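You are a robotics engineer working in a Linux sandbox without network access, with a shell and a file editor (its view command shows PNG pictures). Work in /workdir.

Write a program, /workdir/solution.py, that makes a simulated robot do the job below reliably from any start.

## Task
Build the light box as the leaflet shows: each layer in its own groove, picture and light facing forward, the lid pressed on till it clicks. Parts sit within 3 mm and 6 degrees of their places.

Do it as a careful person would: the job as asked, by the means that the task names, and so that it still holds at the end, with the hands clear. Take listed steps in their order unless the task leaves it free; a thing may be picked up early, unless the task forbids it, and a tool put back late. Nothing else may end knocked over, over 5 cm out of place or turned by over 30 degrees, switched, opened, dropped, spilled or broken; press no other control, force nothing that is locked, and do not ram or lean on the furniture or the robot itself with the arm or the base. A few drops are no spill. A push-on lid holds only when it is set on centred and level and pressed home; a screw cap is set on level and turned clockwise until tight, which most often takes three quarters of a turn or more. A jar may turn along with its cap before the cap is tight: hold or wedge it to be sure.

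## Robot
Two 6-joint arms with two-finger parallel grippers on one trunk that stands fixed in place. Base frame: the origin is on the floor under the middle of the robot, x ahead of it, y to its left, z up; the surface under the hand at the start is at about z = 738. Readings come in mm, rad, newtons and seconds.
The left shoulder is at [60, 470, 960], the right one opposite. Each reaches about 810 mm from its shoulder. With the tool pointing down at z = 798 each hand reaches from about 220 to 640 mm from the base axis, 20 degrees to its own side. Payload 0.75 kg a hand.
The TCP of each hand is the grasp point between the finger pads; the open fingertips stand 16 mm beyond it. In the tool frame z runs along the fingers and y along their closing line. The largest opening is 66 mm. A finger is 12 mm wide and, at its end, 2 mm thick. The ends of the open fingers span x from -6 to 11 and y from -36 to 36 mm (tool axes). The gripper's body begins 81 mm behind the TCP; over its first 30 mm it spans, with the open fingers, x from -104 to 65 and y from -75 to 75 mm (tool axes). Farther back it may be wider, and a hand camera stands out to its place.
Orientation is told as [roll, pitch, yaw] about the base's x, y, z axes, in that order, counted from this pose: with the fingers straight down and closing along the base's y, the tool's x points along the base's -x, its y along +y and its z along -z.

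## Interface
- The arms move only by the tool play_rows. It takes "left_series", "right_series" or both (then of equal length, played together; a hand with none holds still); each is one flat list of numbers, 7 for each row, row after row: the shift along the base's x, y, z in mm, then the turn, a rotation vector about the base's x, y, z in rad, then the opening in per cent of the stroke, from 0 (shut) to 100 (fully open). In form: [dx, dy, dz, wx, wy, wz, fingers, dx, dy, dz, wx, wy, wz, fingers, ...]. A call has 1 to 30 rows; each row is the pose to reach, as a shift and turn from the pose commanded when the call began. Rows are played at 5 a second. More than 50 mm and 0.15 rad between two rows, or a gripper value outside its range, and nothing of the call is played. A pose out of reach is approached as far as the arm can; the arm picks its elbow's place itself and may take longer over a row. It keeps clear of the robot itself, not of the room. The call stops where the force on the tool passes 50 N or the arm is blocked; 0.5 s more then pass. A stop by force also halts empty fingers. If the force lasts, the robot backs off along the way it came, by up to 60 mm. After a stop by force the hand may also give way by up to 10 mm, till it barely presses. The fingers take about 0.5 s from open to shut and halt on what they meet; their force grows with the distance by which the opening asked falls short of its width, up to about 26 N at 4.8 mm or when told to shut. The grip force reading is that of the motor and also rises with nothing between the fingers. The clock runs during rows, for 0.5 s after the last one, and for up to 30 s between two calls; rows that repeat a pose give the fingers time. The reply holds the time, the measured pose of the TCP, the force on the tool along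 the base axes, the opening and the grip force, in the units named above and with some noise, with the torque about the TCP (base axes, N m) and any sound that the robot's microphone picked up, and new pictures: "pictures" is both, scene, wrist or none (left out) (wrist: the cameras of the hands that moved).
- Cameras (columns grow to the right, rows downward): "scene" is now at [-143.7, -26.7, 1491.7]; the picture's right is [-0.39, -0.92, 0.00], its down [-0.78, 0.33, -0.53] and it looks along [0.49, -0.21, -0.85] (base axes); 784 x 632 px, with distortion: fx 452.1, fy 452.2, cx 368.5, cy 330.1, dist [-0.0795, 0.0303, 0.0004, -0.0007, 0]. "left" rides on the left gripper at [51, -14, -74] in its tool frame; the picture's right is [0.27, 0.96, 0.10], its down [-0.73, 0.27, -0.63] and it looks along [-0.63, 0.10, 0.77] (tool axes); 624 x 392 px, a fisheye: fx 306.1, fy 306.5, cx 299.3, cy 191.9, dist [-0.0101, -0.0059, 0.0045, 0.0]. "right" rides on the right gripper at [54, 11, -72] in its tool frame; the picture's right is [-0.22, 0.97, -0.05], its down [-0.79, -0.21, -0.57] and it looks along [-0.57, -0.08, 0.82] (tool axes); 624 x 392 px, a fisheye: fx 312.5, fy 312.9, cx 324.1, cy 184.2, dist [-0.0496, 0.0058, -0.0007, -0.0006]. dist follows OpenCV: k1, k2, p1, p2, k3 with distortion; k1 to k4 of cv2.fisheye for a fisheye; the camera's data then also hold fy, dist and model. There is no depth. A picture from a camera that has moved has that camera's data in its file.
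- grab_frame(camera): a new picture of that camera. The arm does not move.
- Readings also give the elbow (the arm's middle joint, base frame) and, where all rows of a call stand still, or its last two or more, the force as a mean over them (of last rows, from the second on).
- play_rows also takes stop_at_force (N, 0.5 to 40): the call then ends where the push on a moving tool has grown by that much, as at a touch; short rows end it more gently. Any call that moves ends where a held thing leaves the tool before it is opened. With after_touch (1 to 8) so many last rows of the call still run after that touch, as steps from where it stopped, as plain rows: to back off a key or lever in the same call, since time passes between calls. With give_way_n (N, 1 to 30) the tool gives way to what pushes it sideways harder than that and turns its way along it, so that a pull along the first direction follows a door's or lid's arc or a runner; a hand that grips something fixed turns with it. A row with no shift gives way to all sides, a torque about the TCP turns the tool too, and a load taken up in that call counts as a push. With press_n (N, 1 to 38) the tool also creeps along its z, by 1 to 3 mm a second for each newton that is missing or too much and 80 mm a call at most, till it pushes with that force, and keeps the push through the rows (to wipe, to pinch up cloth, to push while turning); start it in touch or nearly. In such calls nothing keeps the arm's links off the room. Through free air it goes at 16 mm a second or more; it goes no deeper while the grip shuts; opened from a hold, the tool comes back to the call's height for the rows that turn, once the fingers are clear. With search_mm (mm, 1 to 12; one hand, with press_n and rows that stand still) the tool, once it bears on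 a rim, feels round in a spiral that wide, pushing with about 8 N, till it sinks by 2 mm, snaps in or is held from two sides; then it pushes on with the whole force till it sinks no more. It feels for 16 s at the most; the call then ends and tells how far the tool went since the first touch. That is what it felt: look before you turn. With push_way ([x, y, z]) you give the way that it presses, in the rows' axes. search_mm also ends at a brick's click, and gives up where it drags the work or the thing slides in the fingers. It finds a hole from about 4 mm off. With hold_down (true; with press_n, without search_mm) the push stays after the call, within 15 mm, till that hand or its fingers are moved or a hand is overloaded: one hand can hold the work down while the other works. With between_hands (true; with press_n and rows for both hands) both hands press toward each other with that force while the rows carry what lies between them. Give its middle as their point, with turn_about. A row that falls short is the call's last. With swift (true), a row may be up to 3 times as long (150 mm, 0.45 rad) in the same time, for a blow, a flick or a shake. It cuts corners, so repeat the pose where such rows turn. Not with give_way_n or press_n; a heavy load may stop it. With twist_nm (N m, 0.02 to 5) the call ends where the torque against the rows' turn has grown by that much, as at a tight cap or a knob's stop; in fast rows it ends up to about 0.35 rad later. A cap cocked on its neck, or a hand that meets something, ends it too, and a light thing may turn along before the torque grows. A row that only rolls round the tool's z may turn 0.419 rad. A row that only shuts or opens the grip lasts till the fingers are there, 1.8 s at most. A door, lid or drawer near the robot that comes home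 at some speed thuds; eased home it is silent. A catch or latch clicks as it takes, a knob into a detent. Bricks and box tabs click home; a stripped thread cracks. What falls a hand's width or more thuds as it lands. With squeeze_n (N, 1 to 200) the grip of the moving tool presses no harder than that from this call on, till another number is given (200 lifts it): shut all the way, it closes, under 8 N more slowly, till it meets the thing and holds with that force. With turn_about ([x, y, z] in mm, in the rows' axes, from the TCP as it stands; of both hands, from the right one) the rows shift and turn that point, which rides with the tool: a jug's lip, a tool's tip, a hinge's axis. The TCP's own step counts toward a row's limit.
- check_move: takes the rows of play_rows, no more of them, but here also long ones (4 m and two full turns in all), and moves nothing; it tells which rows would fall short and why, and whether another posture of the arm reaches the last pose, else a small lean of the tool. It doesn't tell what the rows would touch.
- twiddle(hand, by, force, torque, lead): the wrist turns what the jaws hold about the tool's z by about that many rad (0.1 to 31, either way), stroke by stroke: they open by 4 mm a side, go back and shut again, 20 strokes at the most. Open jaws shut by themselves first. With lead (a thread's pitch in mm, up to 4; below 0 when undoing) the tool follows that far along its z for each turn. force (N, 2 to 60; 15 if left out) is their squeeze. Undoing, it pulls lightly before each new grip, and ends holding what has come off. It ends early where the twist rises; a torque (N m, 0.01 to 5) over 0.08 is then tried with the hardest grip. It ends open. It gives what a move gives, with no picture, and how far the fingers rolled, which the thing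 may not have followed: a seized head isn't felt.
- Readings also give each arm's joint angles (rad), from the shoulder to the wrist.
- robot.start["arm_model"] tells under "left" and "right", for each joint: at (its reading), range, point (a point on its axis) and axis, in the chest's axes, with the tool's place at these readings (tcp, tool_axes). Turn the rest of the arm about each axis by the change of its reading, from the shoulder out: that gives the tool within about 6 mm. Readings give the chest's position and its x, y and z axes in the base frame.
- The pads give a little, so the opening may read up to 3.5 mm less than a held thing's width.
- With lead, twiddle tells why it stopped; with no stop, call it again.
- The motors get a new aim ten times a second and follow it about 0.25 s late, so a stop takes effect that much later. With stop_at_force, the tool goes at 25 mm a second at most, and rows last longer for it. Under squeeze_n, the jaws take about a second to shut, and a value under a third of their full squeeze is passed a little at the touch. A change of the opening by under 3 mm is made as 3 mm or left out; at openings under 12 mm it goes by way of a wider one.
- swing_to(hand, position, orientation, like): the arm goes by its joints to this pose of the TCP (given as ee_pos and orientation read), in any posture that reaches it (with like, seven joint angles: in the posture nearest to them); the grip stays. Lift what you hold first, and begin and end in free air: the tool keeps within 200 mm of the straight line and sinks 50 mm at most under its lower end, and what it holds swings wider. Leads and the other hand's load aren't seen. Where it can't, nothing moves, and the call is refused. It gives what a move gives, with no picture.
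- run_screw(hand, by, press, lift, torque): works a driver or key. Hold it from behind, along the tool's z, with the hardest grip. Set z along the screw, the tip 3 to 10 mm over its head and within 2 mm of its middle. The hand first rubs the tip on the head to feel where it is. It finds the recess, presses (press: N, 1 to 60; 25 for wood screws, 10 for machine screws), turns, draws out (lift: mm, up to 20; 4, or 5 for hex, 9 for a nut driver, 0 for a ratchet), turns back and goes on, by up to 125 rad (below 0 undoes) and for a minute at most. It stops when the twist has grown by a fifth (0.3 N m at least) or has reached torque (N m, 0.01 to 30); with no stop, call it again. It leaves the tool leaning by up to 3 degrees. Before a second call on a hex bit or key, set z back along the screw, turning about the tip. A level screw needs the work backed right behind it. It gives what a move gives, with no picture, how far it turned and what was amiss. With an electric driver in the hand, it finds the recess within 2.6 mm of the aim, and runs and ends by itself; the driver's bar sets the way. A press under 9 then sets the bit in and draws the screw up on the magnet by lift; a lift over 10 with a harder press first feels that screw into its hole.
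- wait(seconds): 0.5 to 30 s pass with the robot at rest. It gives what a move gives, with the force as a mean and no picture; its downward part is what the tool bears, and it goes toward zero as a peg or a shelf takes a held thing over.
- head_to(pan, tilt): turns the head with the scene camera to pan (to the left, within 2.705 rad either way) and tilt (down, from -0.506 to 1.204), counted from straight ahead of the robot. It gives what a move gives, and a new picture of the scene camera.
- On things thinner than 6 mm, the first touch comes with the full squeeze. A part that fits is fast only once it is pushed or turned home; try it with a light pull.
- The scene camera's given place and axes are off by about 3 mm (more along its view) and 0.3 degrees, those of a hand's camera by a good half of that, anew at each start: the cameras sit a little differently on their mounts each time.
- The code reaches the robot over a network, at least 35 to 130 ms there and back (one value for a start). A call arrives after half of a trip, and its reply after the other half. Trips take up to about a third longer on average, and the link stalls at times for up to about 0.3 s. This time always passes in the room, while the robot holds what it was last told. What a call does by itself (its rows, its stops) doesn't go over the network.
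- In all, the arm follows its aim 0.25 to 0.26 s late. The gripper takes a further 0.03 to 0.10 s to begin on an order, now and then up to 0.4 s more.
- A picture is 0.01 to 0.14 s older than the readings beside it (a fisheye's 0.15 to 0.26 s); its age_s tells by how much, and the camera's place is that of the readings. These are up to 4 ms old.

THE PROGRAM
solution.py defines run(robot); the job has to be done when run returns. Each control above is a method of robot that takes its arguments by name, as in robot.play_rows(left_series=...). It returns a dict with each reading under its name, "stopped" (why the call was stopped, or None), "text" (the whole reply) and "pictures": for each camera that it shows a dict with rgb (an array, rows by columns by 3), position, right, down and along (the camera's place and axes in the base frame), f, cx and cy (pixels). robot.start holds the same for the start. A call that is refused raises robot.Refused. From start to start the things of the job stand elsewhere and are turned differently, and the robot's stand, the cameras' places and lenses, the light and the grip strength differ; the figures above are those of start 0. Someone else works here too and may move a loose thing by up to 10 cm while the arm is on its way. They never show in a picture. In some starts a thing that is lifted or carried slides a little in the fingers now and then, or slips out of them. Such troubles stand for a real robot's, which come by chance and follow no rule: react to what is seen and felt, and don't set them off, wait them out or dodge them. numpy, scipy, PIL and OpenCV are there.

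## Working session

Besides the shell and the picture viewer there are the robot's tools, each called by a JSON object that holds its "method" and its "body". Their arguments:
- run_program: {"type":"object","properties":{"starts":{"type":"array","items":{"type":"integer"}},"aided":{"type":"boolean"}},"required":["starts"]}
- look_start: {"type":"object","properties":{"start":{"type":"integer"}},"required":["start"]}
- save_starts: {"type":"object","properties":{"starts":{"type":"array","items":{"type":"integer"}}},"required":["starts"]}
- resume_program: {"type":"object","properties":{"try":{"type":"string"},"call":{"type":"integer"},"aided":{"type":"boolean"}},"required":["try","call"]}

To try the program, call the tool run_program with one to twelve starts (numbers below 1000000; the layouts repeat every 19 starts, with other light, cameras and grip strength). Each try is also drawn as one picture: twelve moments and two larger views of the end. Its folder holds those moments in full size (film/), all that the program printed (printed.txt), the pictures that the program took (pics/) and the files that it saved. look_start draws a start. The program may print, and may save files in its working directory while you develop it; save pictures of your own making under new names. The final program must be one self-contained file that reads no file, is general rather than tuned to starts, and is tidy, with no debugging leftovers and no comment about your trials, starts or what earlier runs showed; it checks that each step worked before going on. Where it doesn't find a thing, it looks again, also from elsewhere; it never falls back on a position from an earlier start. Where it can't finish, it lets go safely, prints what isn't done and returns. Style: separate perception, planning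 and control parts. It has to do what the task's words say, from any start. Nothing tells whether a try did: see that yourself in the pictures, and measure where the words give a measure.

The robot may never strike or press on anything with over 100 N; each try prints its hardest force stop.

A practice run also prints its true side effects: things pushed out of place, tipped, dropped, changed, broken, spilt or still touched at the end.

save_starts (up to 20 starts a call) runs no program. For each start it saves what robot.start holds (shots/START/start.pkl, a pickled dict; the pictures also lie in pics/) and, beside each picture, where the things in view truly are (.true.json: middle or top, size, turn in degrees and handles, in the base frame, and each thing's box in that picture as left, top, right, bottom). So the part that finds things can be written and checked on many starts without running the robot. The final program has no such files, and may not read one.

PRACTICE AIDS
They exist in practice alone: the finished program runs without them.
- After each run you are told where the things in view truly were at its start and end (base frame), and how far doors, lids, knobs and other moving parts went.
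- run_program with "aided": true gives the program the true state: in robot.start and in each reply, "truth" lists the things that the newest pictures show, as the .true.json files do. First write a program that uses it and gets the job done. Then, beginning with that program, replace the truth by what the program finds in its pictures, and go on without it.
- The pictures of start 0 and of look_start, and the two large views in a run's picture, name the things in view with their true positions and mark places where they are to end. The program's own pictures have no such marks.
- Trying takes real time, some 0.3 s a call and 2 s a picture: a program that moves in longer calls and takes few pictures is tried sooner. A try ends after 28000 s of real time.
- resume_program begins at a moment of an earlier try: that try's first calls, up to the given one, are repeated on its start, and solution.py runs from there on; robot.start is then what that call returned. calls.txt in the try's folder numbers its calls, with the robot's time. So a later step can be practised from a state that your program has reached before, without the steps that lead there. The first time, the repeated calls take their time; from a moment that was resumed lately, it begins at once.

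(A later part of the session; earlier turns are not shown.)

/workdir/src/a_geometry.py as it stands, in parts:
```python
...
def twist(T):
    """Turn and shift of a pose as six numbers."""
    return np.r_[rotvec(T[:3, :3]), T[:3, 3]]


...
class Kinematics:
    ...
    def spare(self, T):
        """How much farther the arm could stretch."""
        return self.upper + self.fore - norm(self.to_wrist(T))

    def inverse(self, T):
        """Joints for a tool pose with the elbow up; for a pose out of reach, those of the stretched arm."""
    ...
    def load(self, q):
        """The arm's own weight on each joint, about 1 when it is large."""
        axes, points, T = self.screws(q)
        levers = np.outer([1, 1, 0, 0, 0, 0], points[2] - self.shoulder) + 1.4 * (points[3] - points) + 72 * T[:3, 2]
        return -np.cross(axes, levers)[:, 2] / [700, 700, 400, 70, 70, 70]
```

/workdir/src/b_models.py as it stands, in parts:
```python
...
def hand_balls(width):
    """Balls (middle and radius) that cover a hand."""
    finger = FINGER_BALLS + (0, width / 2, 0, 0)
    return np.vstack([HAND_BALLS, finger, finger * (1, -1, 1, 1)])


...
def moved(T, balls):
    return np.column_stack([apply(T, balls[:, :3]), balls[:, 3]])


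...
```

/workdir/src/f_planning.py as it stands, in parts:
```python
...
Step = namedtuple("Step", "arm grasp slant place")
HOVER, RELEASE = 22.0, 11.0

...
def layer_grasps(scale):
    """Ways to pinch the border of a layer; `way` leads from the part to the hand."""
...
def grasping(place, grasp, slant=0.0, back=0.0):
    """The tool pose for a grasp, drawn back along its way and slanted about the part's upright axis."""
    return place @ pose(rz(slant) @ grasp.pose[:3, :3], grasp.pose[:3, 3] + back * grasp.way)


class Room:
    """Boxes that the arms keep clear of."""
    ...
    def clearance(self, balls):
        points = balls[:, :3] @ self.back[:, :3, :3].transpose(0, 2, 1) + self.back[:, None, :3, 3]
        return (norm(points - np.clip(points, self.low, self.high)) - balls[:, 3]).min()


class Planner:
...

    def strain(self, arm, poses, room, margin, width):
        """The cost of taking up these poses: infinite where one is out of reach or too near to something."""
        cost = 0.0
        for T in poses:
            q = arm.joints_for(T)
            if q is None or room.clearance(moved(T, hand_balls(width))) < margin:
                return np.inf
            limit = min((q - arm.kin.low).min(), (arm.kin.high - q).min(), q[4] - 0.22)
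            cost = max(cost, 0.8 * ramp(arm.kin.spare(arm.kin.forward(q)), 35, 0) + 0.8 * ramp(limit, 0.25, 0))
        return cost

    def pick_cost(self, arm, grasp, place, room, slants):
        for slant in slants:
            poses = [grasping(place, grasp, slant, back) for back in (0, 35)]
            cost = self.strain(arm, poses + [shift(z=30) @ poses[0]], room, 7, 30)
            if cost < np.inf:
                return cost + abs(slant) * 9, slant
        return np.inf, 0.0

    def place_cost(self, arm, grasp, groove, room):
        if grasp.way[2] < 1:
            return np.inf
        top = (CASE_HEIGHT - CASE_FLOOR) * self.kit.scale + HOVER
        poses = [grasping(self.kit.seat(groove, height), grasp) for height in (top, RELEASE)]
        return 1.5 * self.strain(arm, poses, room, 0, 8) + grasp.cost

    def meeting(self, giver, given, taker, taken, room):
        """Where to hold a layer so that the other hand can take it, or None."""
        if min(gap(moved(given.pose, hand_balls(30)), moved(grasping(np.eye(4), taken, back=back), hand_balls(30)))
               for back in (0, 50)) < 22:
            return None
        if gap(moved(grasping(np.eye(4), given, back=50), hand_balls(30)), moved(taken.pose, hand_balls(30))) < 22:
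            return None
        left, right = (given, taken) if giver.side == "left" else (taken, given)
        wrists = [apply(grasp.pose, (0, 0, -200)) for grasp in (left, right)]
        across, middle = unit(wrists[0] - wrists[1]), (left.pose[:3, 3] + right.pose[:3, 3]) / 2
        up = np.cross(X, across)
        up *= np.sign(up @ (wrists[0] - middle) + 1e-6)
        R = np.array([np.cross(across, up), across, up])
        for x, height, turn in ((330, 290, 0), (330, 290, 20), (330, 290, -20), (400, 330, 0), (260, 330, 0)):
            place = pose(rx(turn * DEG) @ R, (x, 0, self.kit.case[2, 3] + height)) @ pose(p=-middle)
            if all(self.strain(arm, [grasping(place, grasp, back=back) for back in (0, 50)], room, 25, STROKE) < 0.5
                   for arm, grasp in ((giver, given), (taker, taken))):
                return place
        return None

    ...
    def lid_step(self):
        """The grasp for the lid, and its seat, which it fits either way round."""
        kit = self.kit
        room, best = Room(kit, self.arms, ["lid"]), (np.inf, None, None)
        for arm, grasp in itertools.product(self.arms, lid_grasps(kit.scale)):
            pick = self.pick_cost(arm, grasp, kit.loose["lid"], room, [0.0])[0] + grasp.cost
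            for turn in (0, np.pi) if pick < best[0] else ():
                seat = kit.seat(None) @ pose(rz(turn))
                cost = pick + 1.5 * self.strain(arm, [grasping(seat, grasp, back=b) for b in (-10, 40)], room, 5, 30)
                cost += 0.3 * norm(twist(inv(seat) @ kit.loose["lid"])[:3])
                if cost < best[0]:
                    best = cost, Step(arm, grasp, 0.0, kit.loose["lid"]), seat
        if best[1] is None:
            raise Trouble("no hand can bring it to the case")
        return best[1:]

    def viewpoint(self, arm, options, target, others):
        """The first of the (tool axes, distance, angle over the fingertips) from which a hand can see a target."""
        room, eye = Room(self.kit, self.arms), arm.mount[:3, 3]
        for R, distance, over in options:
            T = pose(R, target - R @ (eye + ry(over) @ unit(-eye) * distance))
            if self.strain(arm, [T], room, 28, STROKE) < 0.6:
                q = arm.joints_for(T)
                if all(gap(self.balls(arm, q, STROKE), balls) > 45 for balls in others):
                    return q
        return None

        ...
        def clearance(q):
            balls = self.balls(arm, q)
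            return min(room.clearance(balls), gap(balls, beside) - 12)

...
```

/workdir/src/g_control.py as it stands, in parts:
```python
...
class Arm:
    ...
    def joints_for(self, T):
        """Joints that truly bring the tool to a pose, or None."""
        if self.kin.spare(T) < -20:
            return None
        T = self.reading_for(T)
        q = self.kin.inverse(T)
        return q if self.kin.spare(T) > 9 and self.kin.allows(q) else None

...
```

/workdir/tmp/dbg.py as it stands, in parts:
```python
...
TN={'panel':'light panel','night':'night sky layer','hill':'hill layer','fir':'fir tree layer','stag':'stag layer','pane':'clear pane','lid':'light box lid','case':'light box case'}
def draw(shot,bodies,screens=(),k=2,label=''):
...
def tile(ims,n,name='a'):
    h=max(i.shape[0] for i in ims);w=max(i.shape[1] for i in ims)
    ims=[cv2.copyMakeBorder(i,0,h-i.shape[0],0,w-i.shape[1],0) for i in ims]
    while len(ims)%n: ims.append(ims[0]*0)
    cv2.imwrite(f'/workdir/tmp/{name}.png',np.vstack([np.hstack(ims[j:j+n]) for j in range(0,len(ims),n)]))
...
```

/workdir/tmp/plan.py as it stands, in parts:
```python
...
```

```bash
        self.make_room(arm, [at, shift(z=130) @ at, shift(-90, 0, 70) @ at])
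        self.take(step, name)
        del self.kit.loose[name]
        start = arm.pose()
        arm.slide(shift(z=28) @ start, stride=6, free=False)
        arm.slide(shift(z=150 if name == "lid" else 125) @ start, stride=20)
        self.check_hold(arm)

    def hand_over(self, step, name):
        taker = step.arm
        giver = self.plan.other(taker)
        self.travel(giver, giver.joints_for(step.place @ inv(giver.grip)))
        self.check_hold(giver)
        self.take(step._replace(place=giver.pose() @ giver.grip), name, giver)
        away = (giver.pose() @ giver.grip)[:3, :3] @ giver.way
        giver.fingers(45)
        giver.held = None
        giver.slide(pose(p=45 * away) @ giver.pose() @ shift(z=-15))
        taker.still = False
        taker.rest()
        self.check_hold(taker)

    # ---- putting it in

    def measure(self, arm):
        place = self.eyes.gauge(arm, self.plan.other(arm))
        self.check_hold(arm)
        if place is None:
            raise Trouble("it is not seen in the hand")
        return place

    def present(self, arm, hover, lowest):
        """Brings the held part over the case, with the other hand watching."""
        poses = [T @ inv(arm.grip) for T in (hover, lowest)]
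        self.travel(arm, arm.joints_for(poses[0]))
        self.check_hold(arm)
        self.watch(self.plan.other(arm), arm, poses)
        self.measure(arm)

    def insert(self, arm, name, groove):
        kit = self.kit
        rim = (CASE_HEIGHT - CASE_FLOOR) * kit.scale
        feet = np.array([(0, -LAYER_HALF, 0), (0, LAYER_HALF, 0)]) * kit.scale

        def miss(height):
            off = inv(kit.seat(groove, height)) @ self.measure(arm)
            DEBUG("miss", name, height, tw(off))
            return np.abs(apply(off, feet) - feet).max(0)

        self.present(arm, kit.seat(groove, rim + HOVER), kit.seat(groove, RELEASE))
        for attempt in range(8):
            arm.carry(kit.seat(groove, rim + 5), stride=6)
            if np.any(miss(rim + 5) > (1.8, 2.5, 3.5)):
                arm.carry(kit.seat(groove, rim + 12), stride=6)
                continue
            arm.carry(kit.seat(groove, rim - 16), stride=4, stop_at_force=7, free=False)
            if np.all(miss(rim - 16) < (3, 3.5, 6)):
                break
            arm.slide(shift(z=28) @ arm.pose(), stride=6, free=False)
            self.measure(arm)
        else:
            raise Trouble("it does not go into its groove")
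        arm.carry(kit.seat(groove, RELEASE), stride=5, stop_at_force=12, free=False)
        arm.fingers(20)
        arm.held = None
        arm.slide(shift(z=30) @ arm.pose(), free=False)
        arm.slide(shift(z=35) @ arm.pose(), 100)
        off = self.eyes.inspect(name, kit.seat(groove))
        DEBUG("seated", name, None if off is None else tw(off))
        kit.seated[name] = groove

    def fit_layer(self, name, groove):
        steps = self.plan.layer_steps(name, groove)
        DEBUG("plan", name, steps)
        self.pick(steps[0], name)
        for step in steps[1:]:
            self.hand_over(step, name)
        self.insert(steps[-1].arm, name, groove)

    def fit_lid(self):
        step, seat = self.plan.lid_step()
        DEBUG("plan", "lid", [step])
        self.pick(step, "lid")
        self.present(step.arm, seat @ shift(z=35), seat)

    def build(self):
        self.survey()
        for groove, name in enumerate(self.order):
            self.fit_layer(name, groove)
        self.fit_lid()


def run(robot):
    Job(robot).build()
EOF
python3 - <<'EOF'
p='/workdir/src/a_geometry.py';s=open(p).read()
s=s.replace("from scipy.spatial import ConvexHull","from scipy.linalg import block_diag\nfrom scipy.spatial import ConvexHull")
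open(p,'w').write(s)
p='/workdir/src/b_models.py';s=open(p).read()
s=s.replace("STROKE = 66.0","BOARD_LEVEL = 747.0  # roughly; the cameras measure it\nSTROKE = 66.0")
s=s.replace("HOLDER_HALF, HOLDER_HEIGHT = np.array([9.0, 40.0]), 17.0","HOLDER_HALF, HOLDER_HEIGHT = np.array([11.0, 43.0]), 17.0")
open(p,'w').write(s)
p='/workdir/src/d_survey.py';s=open(p).read()
s=s.replace('''class Floorplan:''','''LEAST_SCORE = {"panel": 0.8, "pane": 0.45, "lid": 0.7}


class Floorplan:''')
s=s.replace('''            else:
                found = likeness(look, view.colour)
''','''            elif look == "blue":
                found = view.colour @ (-2, 1, 1) / (view.grey + 0.05)
            elif look == "glass":
                board = np.median(self.plane("blue", 0)[self.middle][self.plane("pale", 0)[self.middle] > 0.9])
                found = ramp(self.map("blue") - board, 0.02, 0.1) * self.map("pale")
            else:
                found = likeness(look, view.colour)
''')
s=s.replace('''.reshape(len(axes[0]), -1, 3)
''','''.reshape(len(axes[0]), -1, 3)
        self.middle = tuple(slice(len(axis) // 3, 2 * len(axis) // 3) for axis in axes)
''')
open(p,'w').write(s)
p='/workdir/src/c_vision.py';s=open(p).read()
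s=s.replace('''    if look == "glass":
        return ramp(level, 0.45, 0.6) * ramp((b + g - 2 * r) / (level + 0.05), 0.0, 0.14) * ramp(tint, 0.3, 0.2)
''','')
open(p,'w').write(s)
EOF
python3 tmp/t12.py | awk -F'|' '{print $1,$10}' | tr '\n' ';'
cat > tmp/plan.py <<'EOF'
exec(open('tmp/dbg.py').read())
class R0:
    def __init__(s,i): s.start=pickle.load(open(f'shots/{i}/start.pkl','rb'))
def desc(st):
    g=st.grasp.pose;lean=np.arctan2(-g[1,2],-g[2,2])/DEG
    return f"{st.arm.side[0].upper()}(y{g[1,3]:.0f} z{g[2,3]:.0f} l{lean:.0f}{'^' if st.grasp.way@g[:3,0]>=0 else 'v'}{' s%.0f'%(st.slant/DEG) if st.slant else ''})"
def truth_job(i):
    j=Job(R0(i));T=shot_truth(i);k=j.kit;k.scale=T['hill layer']['size'][0]/134
    k.case=tpose(T[TN['case']]) if TN['case'] in T else tpose(T['hill layer'])@shift(-77*k.scale,181*k.scale)
    for n in j.order+['lid']: k.loose[n]=tpose(T[TN[n]])
    k.holders=[k.loose[n] for n in j.order];return j
if __name__=='__main__':
  for i in map(int,sys.argv[1:]):
    j=truth_job(i);k=j.kit;out=[];t0=time.time()
    for g,n in enumerate(j.order):
        try: out.append(n[:2]+':'+''.join(desc(s) for s in j.plan.layer_steps(n,g)))
        except Trouble: out.append(n+' FAIL')
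        del k.loose[n];k.seated[n]=g
    try: s,seat=j.plan.lid_step();out.append(f'lid {s.arm.side[0]} {tilt(s.grasp.pose@pose(rx(np.pi)))/DEG:.0f}')
    except Trouble: out.append('lid FAIL')
    print(i,*out,round(time.time()-t0))
EOF
python3 tmp/plan.py $(seq 0 18)
```

```text
 0  pa 0.67   9  -1 ; 1  pa 0.75   2  -1 ; 2  pa 0.68   4  -2 ; 3  pa 0.68   4  -2 ; 4  pa 0.74   1  -3 ; 5  pa 0.75  11   0 ; 6  pa 0.76   5  -3 ; 7  pa 0.66  14  -2 ; 8  pa 0.79  12  -2 ; 9  pa 0.66   4  -2 ;10  pa 0.72  10  -1 ;11  pa 0.69   3  -1 ;12  pa 0.75   4  -1 ;13  pa 0.81  12  -2 ;14  pa 0.80  11  -2 ;15  pa 0.77   6  -2 ;16  pa 0.76   2  -2 ;17  pa 0.66   6  -3 ;18  pa 0.81  11   0 ;19  pa 0.69   4  -1 ;0 panel FAIL night FAIL hill FAIL fir FAIL stag FAIL pane FAIL lid FAIL 4
1 panel FAIL night FAIL hill FAIL fir FAIL stag FAIL pane FAIL lid FAIL 4
2 panel FAIL night FAIL hill FAIL fir FAIL stag FAIL pane FAIL lid FAIL 4
3 panel FAIL night FAIL hill FAIL fir FAIL stag FAIL pane FAIL lid FAIL 4
4 panel FAIL night FAIL hill FAIL fir FAIL stag FAIL pane FAIL lid FAIL 3
5 panel FAIL night FAIL hill FAIL fir FAIL stag FAIL pane FAIL lid FAIL 4
6 panel FAIL night FAIL hill FAIL fir FAIL stag FAIL pane FAIL lid FAIL 4
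7 panel FAIL night FAIL hill FAIL fir FAIL stag FAIL pane FAIL lid FAIL 4
8 panel FAIL night FAIL hill FAIL fir FAIL stag FAIL pane FAIL lid FAIL 3
9 panel FAIL night FAIL hill FAIL fir FAIL stag FAIL pane FAIL lid FAIL 4
10 panel FAIL night FAIL hill FAIL fir FAIL stag FAIL pane FAIL lid FAIL 4
11 panel FAIL night FAIL hill FAIL fir FAIL stag FAIL pane FAIL lid FAIL 4
12 panel FAIL night FAIL hill FAIL fir FAIL stag FAIL pane FAIL lid FAIL 4
13 panel FAIL night FAIL hill FAIL fir FAIL stag FAIL pane FAIL lid FAIL 3
14 panel FAIL night FAIL hill FAIL fir FAIL stag FAIL pane FAIL lid FAIL 3
15 panel FAIL night FAIL hill FAIL fir FAIL stag FAIL pane FAIL lid FAIL 3
16 panel FAIL night FAIL hill FAIL fir FAIL stag FAIL pane FAIL lid FAIL 3
17 panel FAIL night FAIL hill FAIL fir FAIL stag FAIL pane FAIL lid FAIL 4
18 panel FAIL night FAIL hill FAIL fir FAIL stag FAIL pane FAIL lid FAIL 3
```

```bash
cd /workdir && cat > tmp/t14.py <<'EOF'
__name__='x'
exec(open('tmp/plan.py').read())
j=truth_job(0);k=j.kit;a=j.arms[1];room=Room(k,j.arms,['hill'])
for g in layer_grasps(1)[10:22]:
    T=grasping(k.loose['hill'],g);print(desc(Step(a,g,0,None)),a.kin.spare(T),a.kin.inverse(T),a.joints_for(T),room.clearance(moved(T,hand_balls(30))))
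print(a.kin.low,a.kin.high,a.kin.shoulder,room.low[:,0],room.high[:,0])
EOF
python3 tmp/t14.py
```

```text
R(y0 z103 l-10^) 229.48562346339946 [-0.03  0.25  2.    0.22  0.86  1.66] [-0.03  0.25  2.    0.22  0.86  1.66] 34.193542460302254
R(y0 z103 l-10v) 229.48562346339946 [-0.03  0.25  2.    0.22  0.86 -1.48] [-0.03  0.25  2.    0.22  0.86 -1.48] 34.193542460302254
R(y0 z103 l-20^) 237.66291760121197 [-0.12  0.26  2.03  0.46  0.86  1.4 ] [-0.12  0.26  2.03  0.46  0.86  1.4 ] 33.87234629496238
R(y0 z103 l-20v) 237.66291760121197 [-0.12  0.26  2.03  0.46  0.86 -1.74] [-0.12  0.26  2.03  0.46  0.86 -1.74] 33.87234629496238
R(y0 z102 l-30^) 243.63592177363603 [-0.21  0.29  2.06  0.69  0.9   1.15] [-0.21  0.29  2.06  0.69  0.9   1.15] 30.31624656219506
R(y0 z102 l-30v) 243.63592177363603 [-0.21  0.29  2.06  0.69  0.9  -1.99] [-0.21  0.29  2.06  0.69  0.9  -1.99] 30.31624656219506
R(y0 z100 l-40^) 246.99847710865276 [-0.29  0.34  2.07  0.88  0.98  0.94] [-0.29  0.34  2.07  0.88  0.98  0.94] 22.719899755859842
R(y0 z100 l-40v) 246.99847710865276 [-0.29  0.34  2.07  0.88  0.98 -2.21] [-0.29  0.34  2.07  0.88  0.98 -2.21] 22.719899755859842
R(y0 z98 l-48^) 247.5942195748492 [-0.35  0.4   2.07  1.01  1.07  0.79] [-0.35  0.4   2.07  1.01  1.07  0.79] 17.16479545269914
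R(y0 z98 l-48v) 247.5942195748492 [-0.35  0.4   2.07  1.01  1.07 -2.35] [-0.35  0.4   2.07  1.01  1.07 -2.35] 17.16479545269914
R(y0 z97 l-56^) 246.22074882284693 [-0.39  0.47  2.07  1.11  1.16  0.67] [-0.39  0.47  2.07  1.11  1.16  0.67] 13.924465930678245
R(y0 z97 l-56v) 246.22074882284693 [-0.39  0.47  2.07  1.11  1.16 -2.48] [-0.39  0.47  2.07  1.11  1.16 -2.48] 13.924465930678245
[-3.05 -1.82  0.03 -3.05 -1.83 -3.05] [3.05 1.22 3.11 3.05 2.2  3.05] [  60.1 -469.9  959.9] [[  -41.8   -75.      0. ]
 [   -2.8   -66.8     0. ]
 [   -1.1   -66.8     0. ]
 [   -1.1   -66.8     0. ]
 [   -1.1   -66.8     0. ]
 [   -0.9   -66.8     0. ]
 [  -46.3   -79.4     0. ]
 [  -11.    -43.      0. ]
 [  -11.    -43.      0. ]
 [  -11.    -43.      0. ]
 [  -11.    -43.      0. ]
 [  -11.    -43.      0. ]
 [  -11.    -43.      0. ]
 [-3000.  -3000.  -3000. ]
 [  140.  -3000.  -3000. ]
 [  168.  -3000.  -3000. ]
 [  190.  -3000.  -3000. ]
 [-3000.  -3000.  -3000. ]
 [  -98.    -60.  -3000. ]
 [  -98.    -60.  -3000. ]
 [  -98.    -60.  -3000. ]
 [  -98.    -60.  -3000. ]
 [  -98.    -60.  -3000. ]
 [  -98.    -60.  -3000. ]] [[  41.8   75.   111.3]
 [   2.8   66.8  100.2]
 [   1.1   66.8  100.2]
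 [   1.1   66.8  100.2]
 [   1.1   66.8  100.2]
 [   0.9   66.8  100.2]
 [  46.3   79.4   12.2]
 [  11.    43.    17. ]
 [  11.    43.    17. ]
 [  11.    43.    17. ]
 [  11.    43.    17. ]
 [  11.    43.    17. ]
 [  11.    43.    17. ]
 [3000.  3000.     0. ]
 [3000.  3000.    60. ]
 [3000.  3000.   150. ]
 [3000.  3000.   285. ]
 [ 140.  3000.   860. ]
 [  98.    60.   -60. ]
 [  98.    60.   -60. ]
 [  98.    60.   -60. ]
 [  98.    60.   -60. ]
 [  98.    60.   -60. ]
 [  98.    60.   -60. ]]
```

```bash
cd /workdir && python3 - <<'EOF'
p='src/f_planning.py';s=open(p).read()
s=s.replace("22.0, 11.0","22.0, 13.0")
s=s.replace("def strain(self, arm, poses, room, margin, width):","def strain(self, arm, poses, room, margin, balls):").replace("room.clearance(moved(T, hand_balls(width))) < margin","room.clearance(moved(T, balls)) < margin")
s=s.replace("room, 7, 30)","room, 7, hand_balls(30))").replace("room, 0, 8)","room, 7, HAND_BALLS)").replace("room, 25, STROKE)","room, 25, HAND_BALLS)").replace("room, 5, 30)","room, 7, HAND_BALLS)").replace("room, 28, STROKE)","room, 28, hand_balls(STROKE))")
open(p,'w').write(s)
EOF
python3 tmp/plan.py $(seq 0 18)
```

```text
0 pa:R(y0 z102 l30^) ni:R(y0 z102 l-30^) hi:R(y0 z102 l-30^) fi:R(y0 z103 l-20^) st:R(y0 z102 l-30^) pa:R(y0 z102 l-30^) lid r 15 1
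1 pa:L(y-70 z81 l-90^)R(y0 z101 l-30v) ni:R(y0 z99 l-40^) hi:R(y0 z99 l-40^) fi:R(y0 z101 l-30^) st:L(y25 z96 l56^) pa:R(y0 z101 l-30^) lid r 15 1
2 pa:L(y0 z104 l30^) ni:R(y-25 z102 l-40^)L(y25 z104 l30^) hi:R(y-48 z99 l-56^ s-8) fi:L(y0 z104 l30^) st:L(y0 z104 l30^) pa:L(y25 z102 l40^) lid l 15 1
3 pa:R(y25 z95 l48v s-22)L(y-30 z1 l-135^)R(y0 z99 l-30^) ni:R(y0 z99 l-30^) hi:R(y0 z99 l-30^) fi:R(y0 z99 l-30^) st:R(y-25 z94 l-56^) pa:R(y0 z99 l-30^) lid r 15 1
4 pa:L(y0 z106 l20^)R(y-48 z101 l-48^) ni:R(y-25 z101 l-48^) hi:R(y-25 z101 l-48^) fi:L(y0 z103 l40^) st:L(y0 z103 l40^) pa:R(y0 z103 l-40^) lid r 28 1
5 pa:L(y-48 z95 l-48^)R(y0 z100 l20^) ni:R(y0 z99 l-30^) hi:R(y0 z99 l-30^) fi:R(y0 z99 l-30^) st:R(y-25 z97 l-40^) pa:R(y0 z99 l-30^) lid r 15 1
6 pa:L(y-70 z82 l-72^ s4)R(y0 z103 l-10v) ni:R(y0 z102 l-30^) hi:R(y0 z102 l-30^) fi:R(y0 z102 l-30^) st:L(y25 z97 l56^) pa:R(y0 z103 l-20^) lid r 15 1
7 pa:R(y48 z101 l40^)L(y-30 z1 l-135^)R(y0 z103 l-30^) ni:R(y0 z103 l-30^) hi:R(y0 z103 l-30^) fi:R(y0 z103 l-30^) st:R(y-25 z100 l-48^) pa:R(y0 z103 l-30^) lid r 15 1
8 pa:L(y0 z100 l-30^)R(y-30 z1 l-135^)L(y25 z95 l56^) ni:R(y-25 z95 l-56^) hi:R(y-25 z97 l-48^ s-4) fi:L(y25 z97 l48^) st:L(y25 z97 l48^) pa:R(y0 z97 l-48^) lid r 37 1
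9 pa:L(y-69 z81 l-72^)R(y0 z101 l-20v) ni:R(y0 z100 l-30^) hi:R(y0 z100 l-30^) fi:R(y0 z100 l-30^) st:L(y25 z95 l56^) pa:R(y0 z100 l-30^) lid r 15 1
10 pa:L(y-71 z84 l-72^)R(y0 z106 l0^) ni:R(y0 z104 l-30^) hi:R(y0 z104 l-30^) fi:R(y0 z104 l-30^) st:R(y-25 z101 l-48^) pa:R(y0 z104 l-30^) lid r 15 1
11 pa:L(y-48 z98 l-48^)R(y0 z102 l20^) ni:R(y0 z101 l-30^) hi:R(y0 z101 l-30^) fi:R(y0 z101 l-30^) st:R(y0 z99 l-40^) pa:R(y0 z101 l-30^) lid r 15 1
12 pa:R(y0 z102 l30^) ni:R(y0 z102 l-30^) hi:R(y0 z102 l-30^) fi:R(y0 z102 l-30^) st:R(y0 z101 l-40^) pa:R(y0 z102 l-30^) lid r 15 1
13 pa:L(y0 z106 l-30^)R(y-30 z1 l-135^)L(y48 z101 l56^) ni:R(y-25 z106 l-30^)L(y25 z101 l56^) hi:R(y-25 z101 l-56^ s-34)L(y25 z103 l48^) fi:L(y25 z101 l56^) st:L(y25 z103 l48^) pa:L(y48 z101 l56^) lid l 37 2
14 pa:L(y0 z98 l40^ s-28) ni:R(y-25 z95 l-56^) hi:R(y-25 z95 l-56^ s-4) fi:L(y0 z98 l40^) st:L(y0 z98 l40^) pa:R(y0 z97 l-48^) lid l 28 1
15 pa:L(y-68 z80 l-72^ s12)R(y0 z101 l-10v) ni:R(y0 z99 l-30^) hi:R(y0 z99 l-30^) fi:R(y0 z99 l-30^) st:R(y-48 z96 l-48^) pa:R(y0 z99 l-30^) lid r 15 1
16 pa:L(y-68 z83 l-55^ s4)R(y0 z102 l30^)L(y-30 z1 l-135^)R(y-25 z99 l-48^) ni:R(y0 z99 l-48^) hi:R(y-25 z101 l-40^) fi:R(y0 z101 l-40^) st:L(y25 z101 l40^)R(y-25 z102 l-30^) pa:R(y0 z102 l-30^) lid r 28 1
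17 pa:R(y0 z104 l30^) ni:R(y0 z104 l-30^) hi:R(y0 z104 l-30^) fi:R(y0 z104 l-30^) st:R(y0 z102 l-40^) pa:R(y0 z104 l-30^) lid r 15 1
18 pa:L(y0 z99 l-30^)R(y-30 z1 l-135^)L(y25 z94 l56^) ni:R(y0 z96 l-48^) hi:R(y0 z96 l-48^ s-8) fi:R(y0 z96 l-48^) st:L(y25 z96 l48^) pa:R(y0 z98 l-40^) lid r 28 1
```

```bash
cd /workdir && sed -i 's/return cost + abs(slant) \* 9, slant/return cost + 7 * abs(slant) + 22 * slant ** 2, slant/' src/f_planning.py && cat > src/z_dev.py <<'EOF'


# ---------------------------------------------------------------- DEV ONLY
import pickle, traceback, time as _time
np.set_printoptions(precision=1, suppress=True, linewidth=200)
LOG = []
def tw(T):
    t = twist(T); return np.r_[t[:3] / DEG, t[3:]]
def desc(st):
    g = st.grasp.pose; lean = np.arctan2(-g[1, 2], -g[2, 2]) / DEG
    return f"{st.arm.side[0].upper()}(y{g[1,3]:.0f} z{g[2,3]:.0f} l{lean:.0f}{'^' if st.grasp.way@g[:3,0]>=0 else 'v'}{' s%.0f'%(st.slant/DEG) if st.slant else ''})"
_NOTES = []
def DEBUG(*a):
    a = [''.join(desc(s) for s in x) if isinstance(x, list) and x and isinstance(x[0], Step) else x for x in a]
    _NOTES.append(f"#{len(LOG) - 1} " + ' '.join(str(x) for x in a))
class _Spy:
    def __init__(s, robot):
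        s._r = robot; s.start = robot.start; s.Refused = robot.Refused; LOG.append(('start', {}, robot.start))
    def __getattr__(s, name):
        def call(**kw):
            r = getattr(s._r, name)(**kw); LOG.append((name, kw, r))
            x = [l for l in r['text'].split('\n') if l.strip() and not l.startswith(('left_', 'right_', 'chest', 'head', 'time', 'right joints allow', 'left joints allow', 'taken'))]
            if x and name != 'check_move': DEBUG(name, ' '.join(x)[:230])
            return r
        return call
_run = run
def run(robot):
    t0 = _time.time(); c0 = _time.process_time()
    try: _run(_Spy(robot))
    except Exception: print(traceback.format_exc()[-700:])
    finally:
        pickle.dump(LOG, open('log.pkl', 'wb'))
        open('notes.txt', 'w').write('\n'.join(_NOTES) + '\n')
        print('calls', len(LOG), 'pics', sum(l[0] == 'grab_frame' for l in LOG), 'real', round(_time.time() - t0), 'cpu', round(_time.process_time() - c0))
EOF
cat > mk.sh <<'EOF'
#!/bin/sh
cd /workdir; cat src/[a-h]_*.py src/z_dev.py > solution.py; python3 -c "import ast;ast.parse(open('solution.py').read())"; wc -l solution.py
EOF
chmod +x mk.sh; ./mk.sh
cat > tmp/replay.py <<'EOF'
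"""replay.py RUN [from to]: re-runs the current code on a logged run, draws fits of calls in [from,to]"""
exec(open('/workdir/tmp/dbg.py').read())
_src=open('/workdir/src/z_dev.py').read().split('_NOTES = []')[0];exec(_src)
RUN=glob.glob('/workdir/runs/'+sys.argv[1])[0];L=pickle.load(open(RUN+'/log.pkl','rb'))
lo,hi=(int(sys.argv[2]),int(sys.argv[3])) if len(sys.argv)>3 else (0,10**6)
class Done(BaseException): pass
class Fake:
    class Refused(Exception): pass
    def __init__(s): s.start=L[0][2];s.i=0
    def __getattr__(s,name):
        def call(**kw):
            s.i+=1
            if s.i>=len(L) or s.i>hi: raise Done()
            if L[s.i][0]!=name or set(kw)&{'left_series','right_series'}!=set(L[s.i][1])&{'left_series','right_series'}: print('DIVERGED at',s.i,name,L[s.i][0]);raise Done()
            return L[s.i][2]
        return call
F=Fake();IMS=[]
def DEBUG(*a):
    a=[''.join(desc(s) for s in x) if isinstance(x,list) and x and isinstance(x[0],Step) else x for x in a]
    if F.i>=lo: print(f'#{F.i}',*a)
def truth(name):
    for l in L[F.i::-1]:
        for o in l[2].get('truth') or []:
            if o['name']==TN[name]: return o
_solve=Fit.solve
def solve(s,*a,**k):
    t0=time.time();m=_solve(s,*a,**k);who=sys._getframe(1).f_code.co_name
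    if F.i>=lo:
        print(f'#{F.i}',who,f'{m.share:.2f} n{m.count:.0f} t{time.time()-t0:.1f}',*[(f.basis@f.x)[:6]/([DEG]*3+[1]*3) for f in s.frames])
        if who!='register' or m.share<.75 or len(sys.argv)>4:
            for sh in s.shots: IMS.append(draw(sh,s.bodies,s.screens,1,f'{F.i} {who} {m.share:.2f}')[-392:,:624] if sh.view.fisheye else draw(sh,s.bodies,s.screens,1)[120:512,80:704])
    return m
Fit.solve=solve
if __name__=='__main__':
    try: run(F)
    except Done: pass
    except Exception: traceback.print_exc()
    if IMS: tile(IMS[-12:],3)
EOF
```

```text
1628 solution.py
```

{"method": "run_program", "body": {"starts": [5], "aided": true}}

```text
start 5: the program ran to its end; ended at 35 s after 15 calls; force stops 0; side effects: none; picture: runs/007_start5/film.png
truly, at the start (base frame, mm): fir tree layer middle [322.0, 18.0, 788.0], turned -94.0 degrees; light panel middle [523.0, 41.0, 788.0], turned 86.0 degrees; stag layer middle [429.0, 122.0, 788.0], turned -94.0 degrees; hill layer middle [496.0, -350.0, 788.0], turned -94.0 degrees; clear pane middle [294.0, -335.0, 788.0], turned -94.0 degrees; night sky layer middle [385.0, -454.0, 788.0], turned -94.0 degrees; light box lid middle [298.0, -157.0, 753.0], turned 86.0 degrees; light box case middle [433.0, -168.0, 794.0], turned -94.0 degrees; grey project board middle [391.0, -164.0, 743.0], turned -94.0 degrees; light box leaflet middle [703.0, -332.0, 854.0], turned -103.0 degrees
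truly, at the end (base frame, mm): fir tree layer middle [322.0, 18.0, 788.0], turned -94.0 degrees; light panel middle [523.0, 41.0, 788.0], turned 86.0 degrees; stag layer middle [429.0, 122.0, 788.0], turned -94.0 degrees; hill layer middle [496.0, -350.0, 788.0], turned -94.0 degrees; clear pane middle [294.0, -335.0, 788.0], turned -94.0 degrees; night sky layer middle [385.0, -454.0, 788.0], turned -94.0 degrees; light box lid middle [298.0, -157.0, 753.0], turned 86.0 degrees; light box case middle [433.0, -168.0, 794.0], turned -94.0 degrees; grey project board middle [391.0, -164.0, 743.0], turned -94.0 degrees; light box leaflet middle [703.0, -332.0, 854.0], turned -103.0 degrees
librate():
       ~~~~~~~~~~~~~~^^
  File "solution.py", line 955, in calibrate
    self.learn(glance, glances)
    ~~~~~~~~~~^^^^^^^^^^^^^^^^^
  File "solution.py", line 939, in learn
    glance.arm.error.learn(glance.arm.q, twist(inv(glance.arm.read) @ free.world()), 0.5 * free.covariance)
    ~~~~~~~~~~~~~~~~~~~~~~^^^^^^^^^^^^^^^^^^^^^^^^^^^^^^^^^^^^^^^^^^^^^^^^^^^^^^^^^^^^^^^^^^^^^^^^^^^^^^^^^
  File "solution.py", line 824, in learn
    self.samples.append((q, self.causes(q), error, covariance + np.diag(self.NOISE ** 2)))
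                                                   ~~~~~~~~~~~^~~~~~~~~~~~~~~~~~~~~~~~~~
ValueError: operands could not be broadcast together with shapes (7,7) (6,6) 

calls 16 pics 3 real 30 cpu 4
```

```bash
cd /workdir && sed -i 's/0.5 \* free.covariance)/free.covariance[:6, :6] \/ 2)/' src/e_measure.py && wc -l src/[a-h]_*.py && python3 tmp/replay.py '007*' 0 100 all
```

```text
  187 src/a_geometry.py
  205 src/b_models.py
  318 src/c_vision.py
   88 src/d_survey.py
  210 src/e_measure.py
  253 src/f_planning.py
  118 src/g_control.py
  215 src/h_job.py
 1594 total
#7 find_case 0.97 n84 t0.0 [ 0.   0.   3.5  2.5  0.3 -1.2]
#15 register 0.92 n189 t1.3 [-0.5  1.3  2.5  8.9  3.6 -2.4] [-0.   0.  -0.   0.2 -0.1 -0. ]
#15 register 0.98 n221 t1.5 [-1.9 -1.5  3.  -5.1  1.8 -3.8] [-0.   0.   0.1  0.3  0.1  0. ]
#15 plan panel L(y-48 z95 l-48^)R(y0 z99 l20^)
```

View /workdir/tmp/a.png

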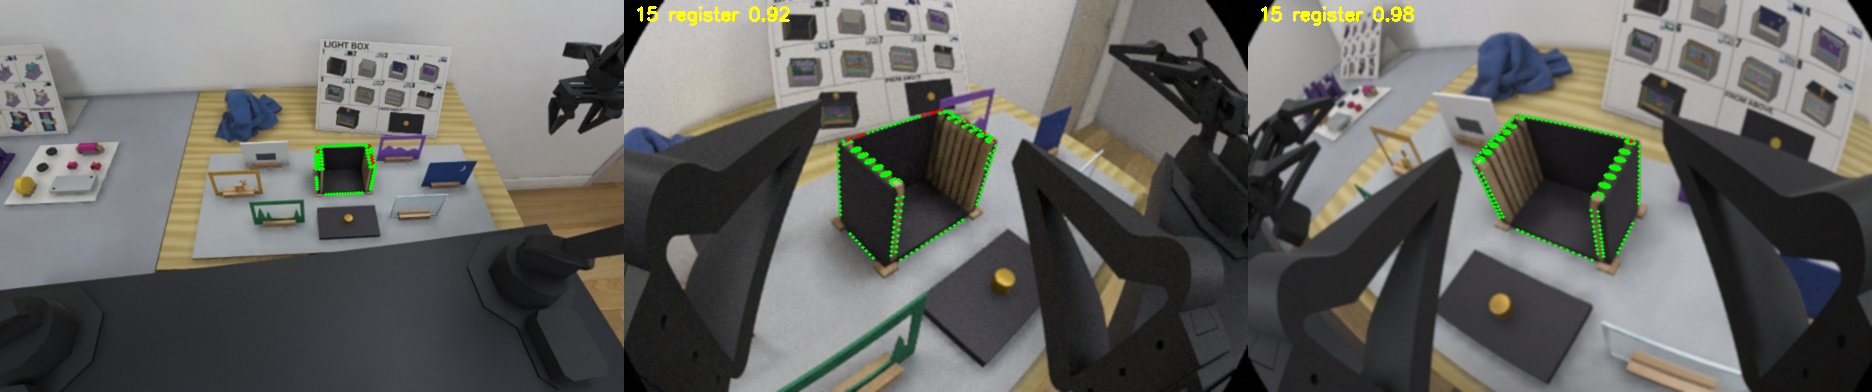

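```bash
cd /workdir && ./mk.sh
```

```text
1628 solution.py
```

{"method": "run_program", "body": {"starts": [5], "aided": true}}

```text
start 5: the program ran to its end; ended at 358 s after 208 calls; force stops 0; side effects: none; picture: runs/008_start5/film.png
truly, at the start (base frame, mm): fir tree layer middle [322.0, 18.0, 788.0], turned -94.0 degrees; light panel middle [523.0, 41.0, 788.0], turned 86.0 degrees; stag layer middle [429.0, 122.0, 788.0], turned -94.0 degrees; hill layer middle [496.0, -350.0, 788.0], turned -94.0 degrees; clear pane middle [294.0, -335.0, 788.0], turned -94.0 degrees; night sky layer middle [385.0, -454.0, 788.0], turned -94.0 degrees; light box lid middle [298.0, -157.0, 753.0], turned 86.0 degrees; light box case middle [433.0, -168.0, 794.0], turned -94.0 degrees; grey project board middle [391.0, -164.0, 743.0], turned -94.0 degrees; light box leaflet middle [703.0, -332.0, 854.0], turned -103.0 degrees
truly, at the end (base frame, mm): fir tree layer middle [427.0, -167.0, 797.0], turned -95.0 degrees; light panel middle [462.0, -170.0, 797.0], turned -94.0 degrees; stag layer middle [429.0, 122.0, 788.0], turned -94.0 degrees; hill layer middle [438.0, -168.0, 797.0], turned -94.0 degrees; clear pane middle [294.0, -335.0, 788.0], turned -94.0 degrees; night sky layer middle [449.0, -168.0, 797.0], turned -94.0 degrees; light box lid middle [298.0, -157.0, 753.0], turned 86.0 degrees; light box case middle [433.0, -167.0, 794.0], turned -94.0 degrees; grey project board middle [391.0, -164.0, 743.0], turned -94.0 degrees; blue t-shirt middle [735.0, 100.0, 763.0], its own corners (two of the hem, then the upper outer ends) [[656.0, 101.0, 732.0], [728.0, 104.0, 732.0], [777.0, -2.0, 732.0], [686.0, 180.0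, 732.0]], the middle of its top edge [817.0, 71.0, 736.0], 21% lying open; top plate middle [519.0, 598.0, 750.0], turned -94.0 degrees; hand wheel middle [520.0, 728.0, 763.0], turned 176.0 degrees; pressure block middle [580.0, 551.0, 749.0], turned -104.0 degrees; press parts board middle [583.0, 648.0, 747.0], turned -94.0 degrees
Traceback (most recent call last):
  File "solution.py", line 1623, in run
    try: _run(_Spy(robot))
         ~~~~^^^^^^^^^^^^^
  File "solution.py", line 1594, in run
    Job(robot).build()
    ~~~~~~~~~~~~~~~~^^
  File "solution.py", line 1589, in build
    self.fit_layer(name, groove)
    ~~~~~~~~~~~~~~^^^^^^^^^^^^^^
  File "solution.py", line 1575, in fit_layer
    self.pick(steps[0], name)
    ~~~~~~~~~^^^^^^^^^^^^^^^^
  File "solution.py", line 1502, in pick
    self.take(step, name)
    ~~~~~~~~~^^^^^^^^^^^^
  File "solution.py", line 1482, in take
    raise Trouble("the fingers met something")
<run_path>.Trouble: the fingers met something

calls 209 pics 49 real 351 cpu 17
```

```bash
cd /workdir; cat runs/008_start5/notes.txt; python3 tmp/replay.py '008*' 16 85 | grep -v miss
```

```text
#15 plan panel L(y-65 z48 l-55^)R(y0 z100 l10^)
#59 miss panel 103.07630581656151 [-0.8  0.1 -0.1 -0.3 -2.2 -0.5]
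#63 miss panel 82.07630581656151 [ 0.5 -0.1 -0.3  1.  -0.3 -0.9]
#70 seated panel [-0.4  0.4 -0.  -0.7 -1.2  0.2]
#70 plan night R(y0 z98 l-30^)
#95 miss night 103.07630581656151 [ 0.1 -0.6 -0.4  0.6  0.5  1.4]
#99 miss night 82.07630581656151 [-0.1  0.  -0.2  0.4 -0.   2.7]
#106 seated night [ 0.1  0.1  0.   0.2 -0.2 -1. ]
#106 plan hill R(y0 z98 l-30^)
#130 miss hill 103.07630581656151 [ 0.7  0.  -0.1  0.3  1.2  3.1]
#136 miss hill 103.07630581656151 [-0.6 -0.3  0.   0.2  0.3  0.4]
#140 miss hill 82.07630581656151 [-0.   0.3  0.2 -1.   1.1  3.5]
#147 seated hill [-0.1  0.7  0.1 -0.7 -0.6  0.9]
#147 plan fir R(y0 z98 l-30^)
#179 miss fir 103.07630581656151 [ 0.1 -0.2  0.3 -0.3  0.7  1.1]
#183 miss fir 82.07630581656151 [-0.3  0.6 -0.2  0.8 -0.2 -0. ]
#190 seated fir [-0.1  0.5 -0.  -0.3  0.2  0.7]
#190 plan stag R(y-25 z96 l-40^)
#206 play_rows stopped in row 6 (right hand): the force on the tool changed by as much as was asked; the commanded pose now lies on the row's line, as far along as the tool got
#19 register 0.87 n59 t0.4 [ 0.5 -0.2 -0.2  0.2 -4.8 -0. ] [ 0.   0.  -0.2  0.5 -0.2 -0. ]
#19 sight 0.93 n109 t0.0 [ 0.1  0.1  0.2  1.8 -1.1  0.2] [-0.3  0.2  0.2 -1.7  2.4  0.4]
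#22 sight 0.80 n77 t0.0 [-0.1 -0.7 -0.5 -1.6  0.3  0.2] [ 0.1 -0.3  0.   2.3 -2.   0.8]
#36 register 0.96 n149 t0.8 [ 0.9  1.4  0.3  3.   0.2 -3. ] [-0.  -0.  -0.2  0.   0.4 -0. ]
#36 sight 0.87 n119 t0.0 [-0.4  0.  -0.  -0.1  0.1  0.1] [ 0.2  0.  -0.   0.5 -1.   0.3]
#39 register 0.97 n134 t0.8 [ 0.   0.2  0.2 -0.9 -1.2  1.5] [-0.   0.   0.   0.4  0.1  0. ]
#39 sight 0.92 n94 t0.0 [ 2.7  0.  -0.2 -0.3 -1.1  0.2] [ 0.1  0.1 -0.1 -0.4 -0.5  0. ]
#55 register 0.92 n178 t0.1 [ 0.  -0.   0.  -0.2  0.1  0.1] [-0.   0.  -0.  -0.1  0.1  0. ]
#55 gauge 0.94 n92 t0.0 [ 0.7 -0.3  1.1 -1.1  0.1  3.7]
#59 register 0.94 n153 t0.1 [-0.  -0.1 -0.  -0.1 -0.   0.1] [-0.  -0.   0.  -0.2  0.2  0. ]
#59 gauge 0.91 n105 t0.0 [-0.1  0.7 -0.1 -0.9  0.4 -0.4]
#63 register 0.94 n152 t0.1 [ 0.  -0.1  0.  -0.   0.   0. ] [-0.  -0.  -0.1  0.   0.   0. ]
#63 gauge 0.96 n92 t0.0 [ 1.6  0.4  1.1  0.9 -1.2  2.8]
#70 register 0.85 n178 t0.1 [ 0.   0.   0.   0.1  0.  -0.1] [-0.   0.  -0.2  0.3 -0.2 -0. ]
#70 register 0.93 n132 t0.7 [ 0.1 -0.6 -0.  -0.6  0.9 -1.1] [-0.   0.   0.   0.2  0.  -0. ]
#70 inspect 0.97 n149 t0.0 [-0.4  0.4 -0.  -0.7 -1.2  0.2]
#70 seated panel [-0.4  0.4 -0.  -0.7 -1.2  0.2]
#70 plan night R(y0 z98 l-30^)
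#74 sight 0.98 n89 t0.0 [ 0.   0.7  0.5  1.9 -0.9 -0.6] [-0.2  0.  -0.1  1.9  0.9 -1.2]
#77 sight 0.66 n98 t0.0 [ 0.   0.   0.   0.2 -0.2  0.1] [ 0.1  0.   0.   0.  -0.5  0.6]
```

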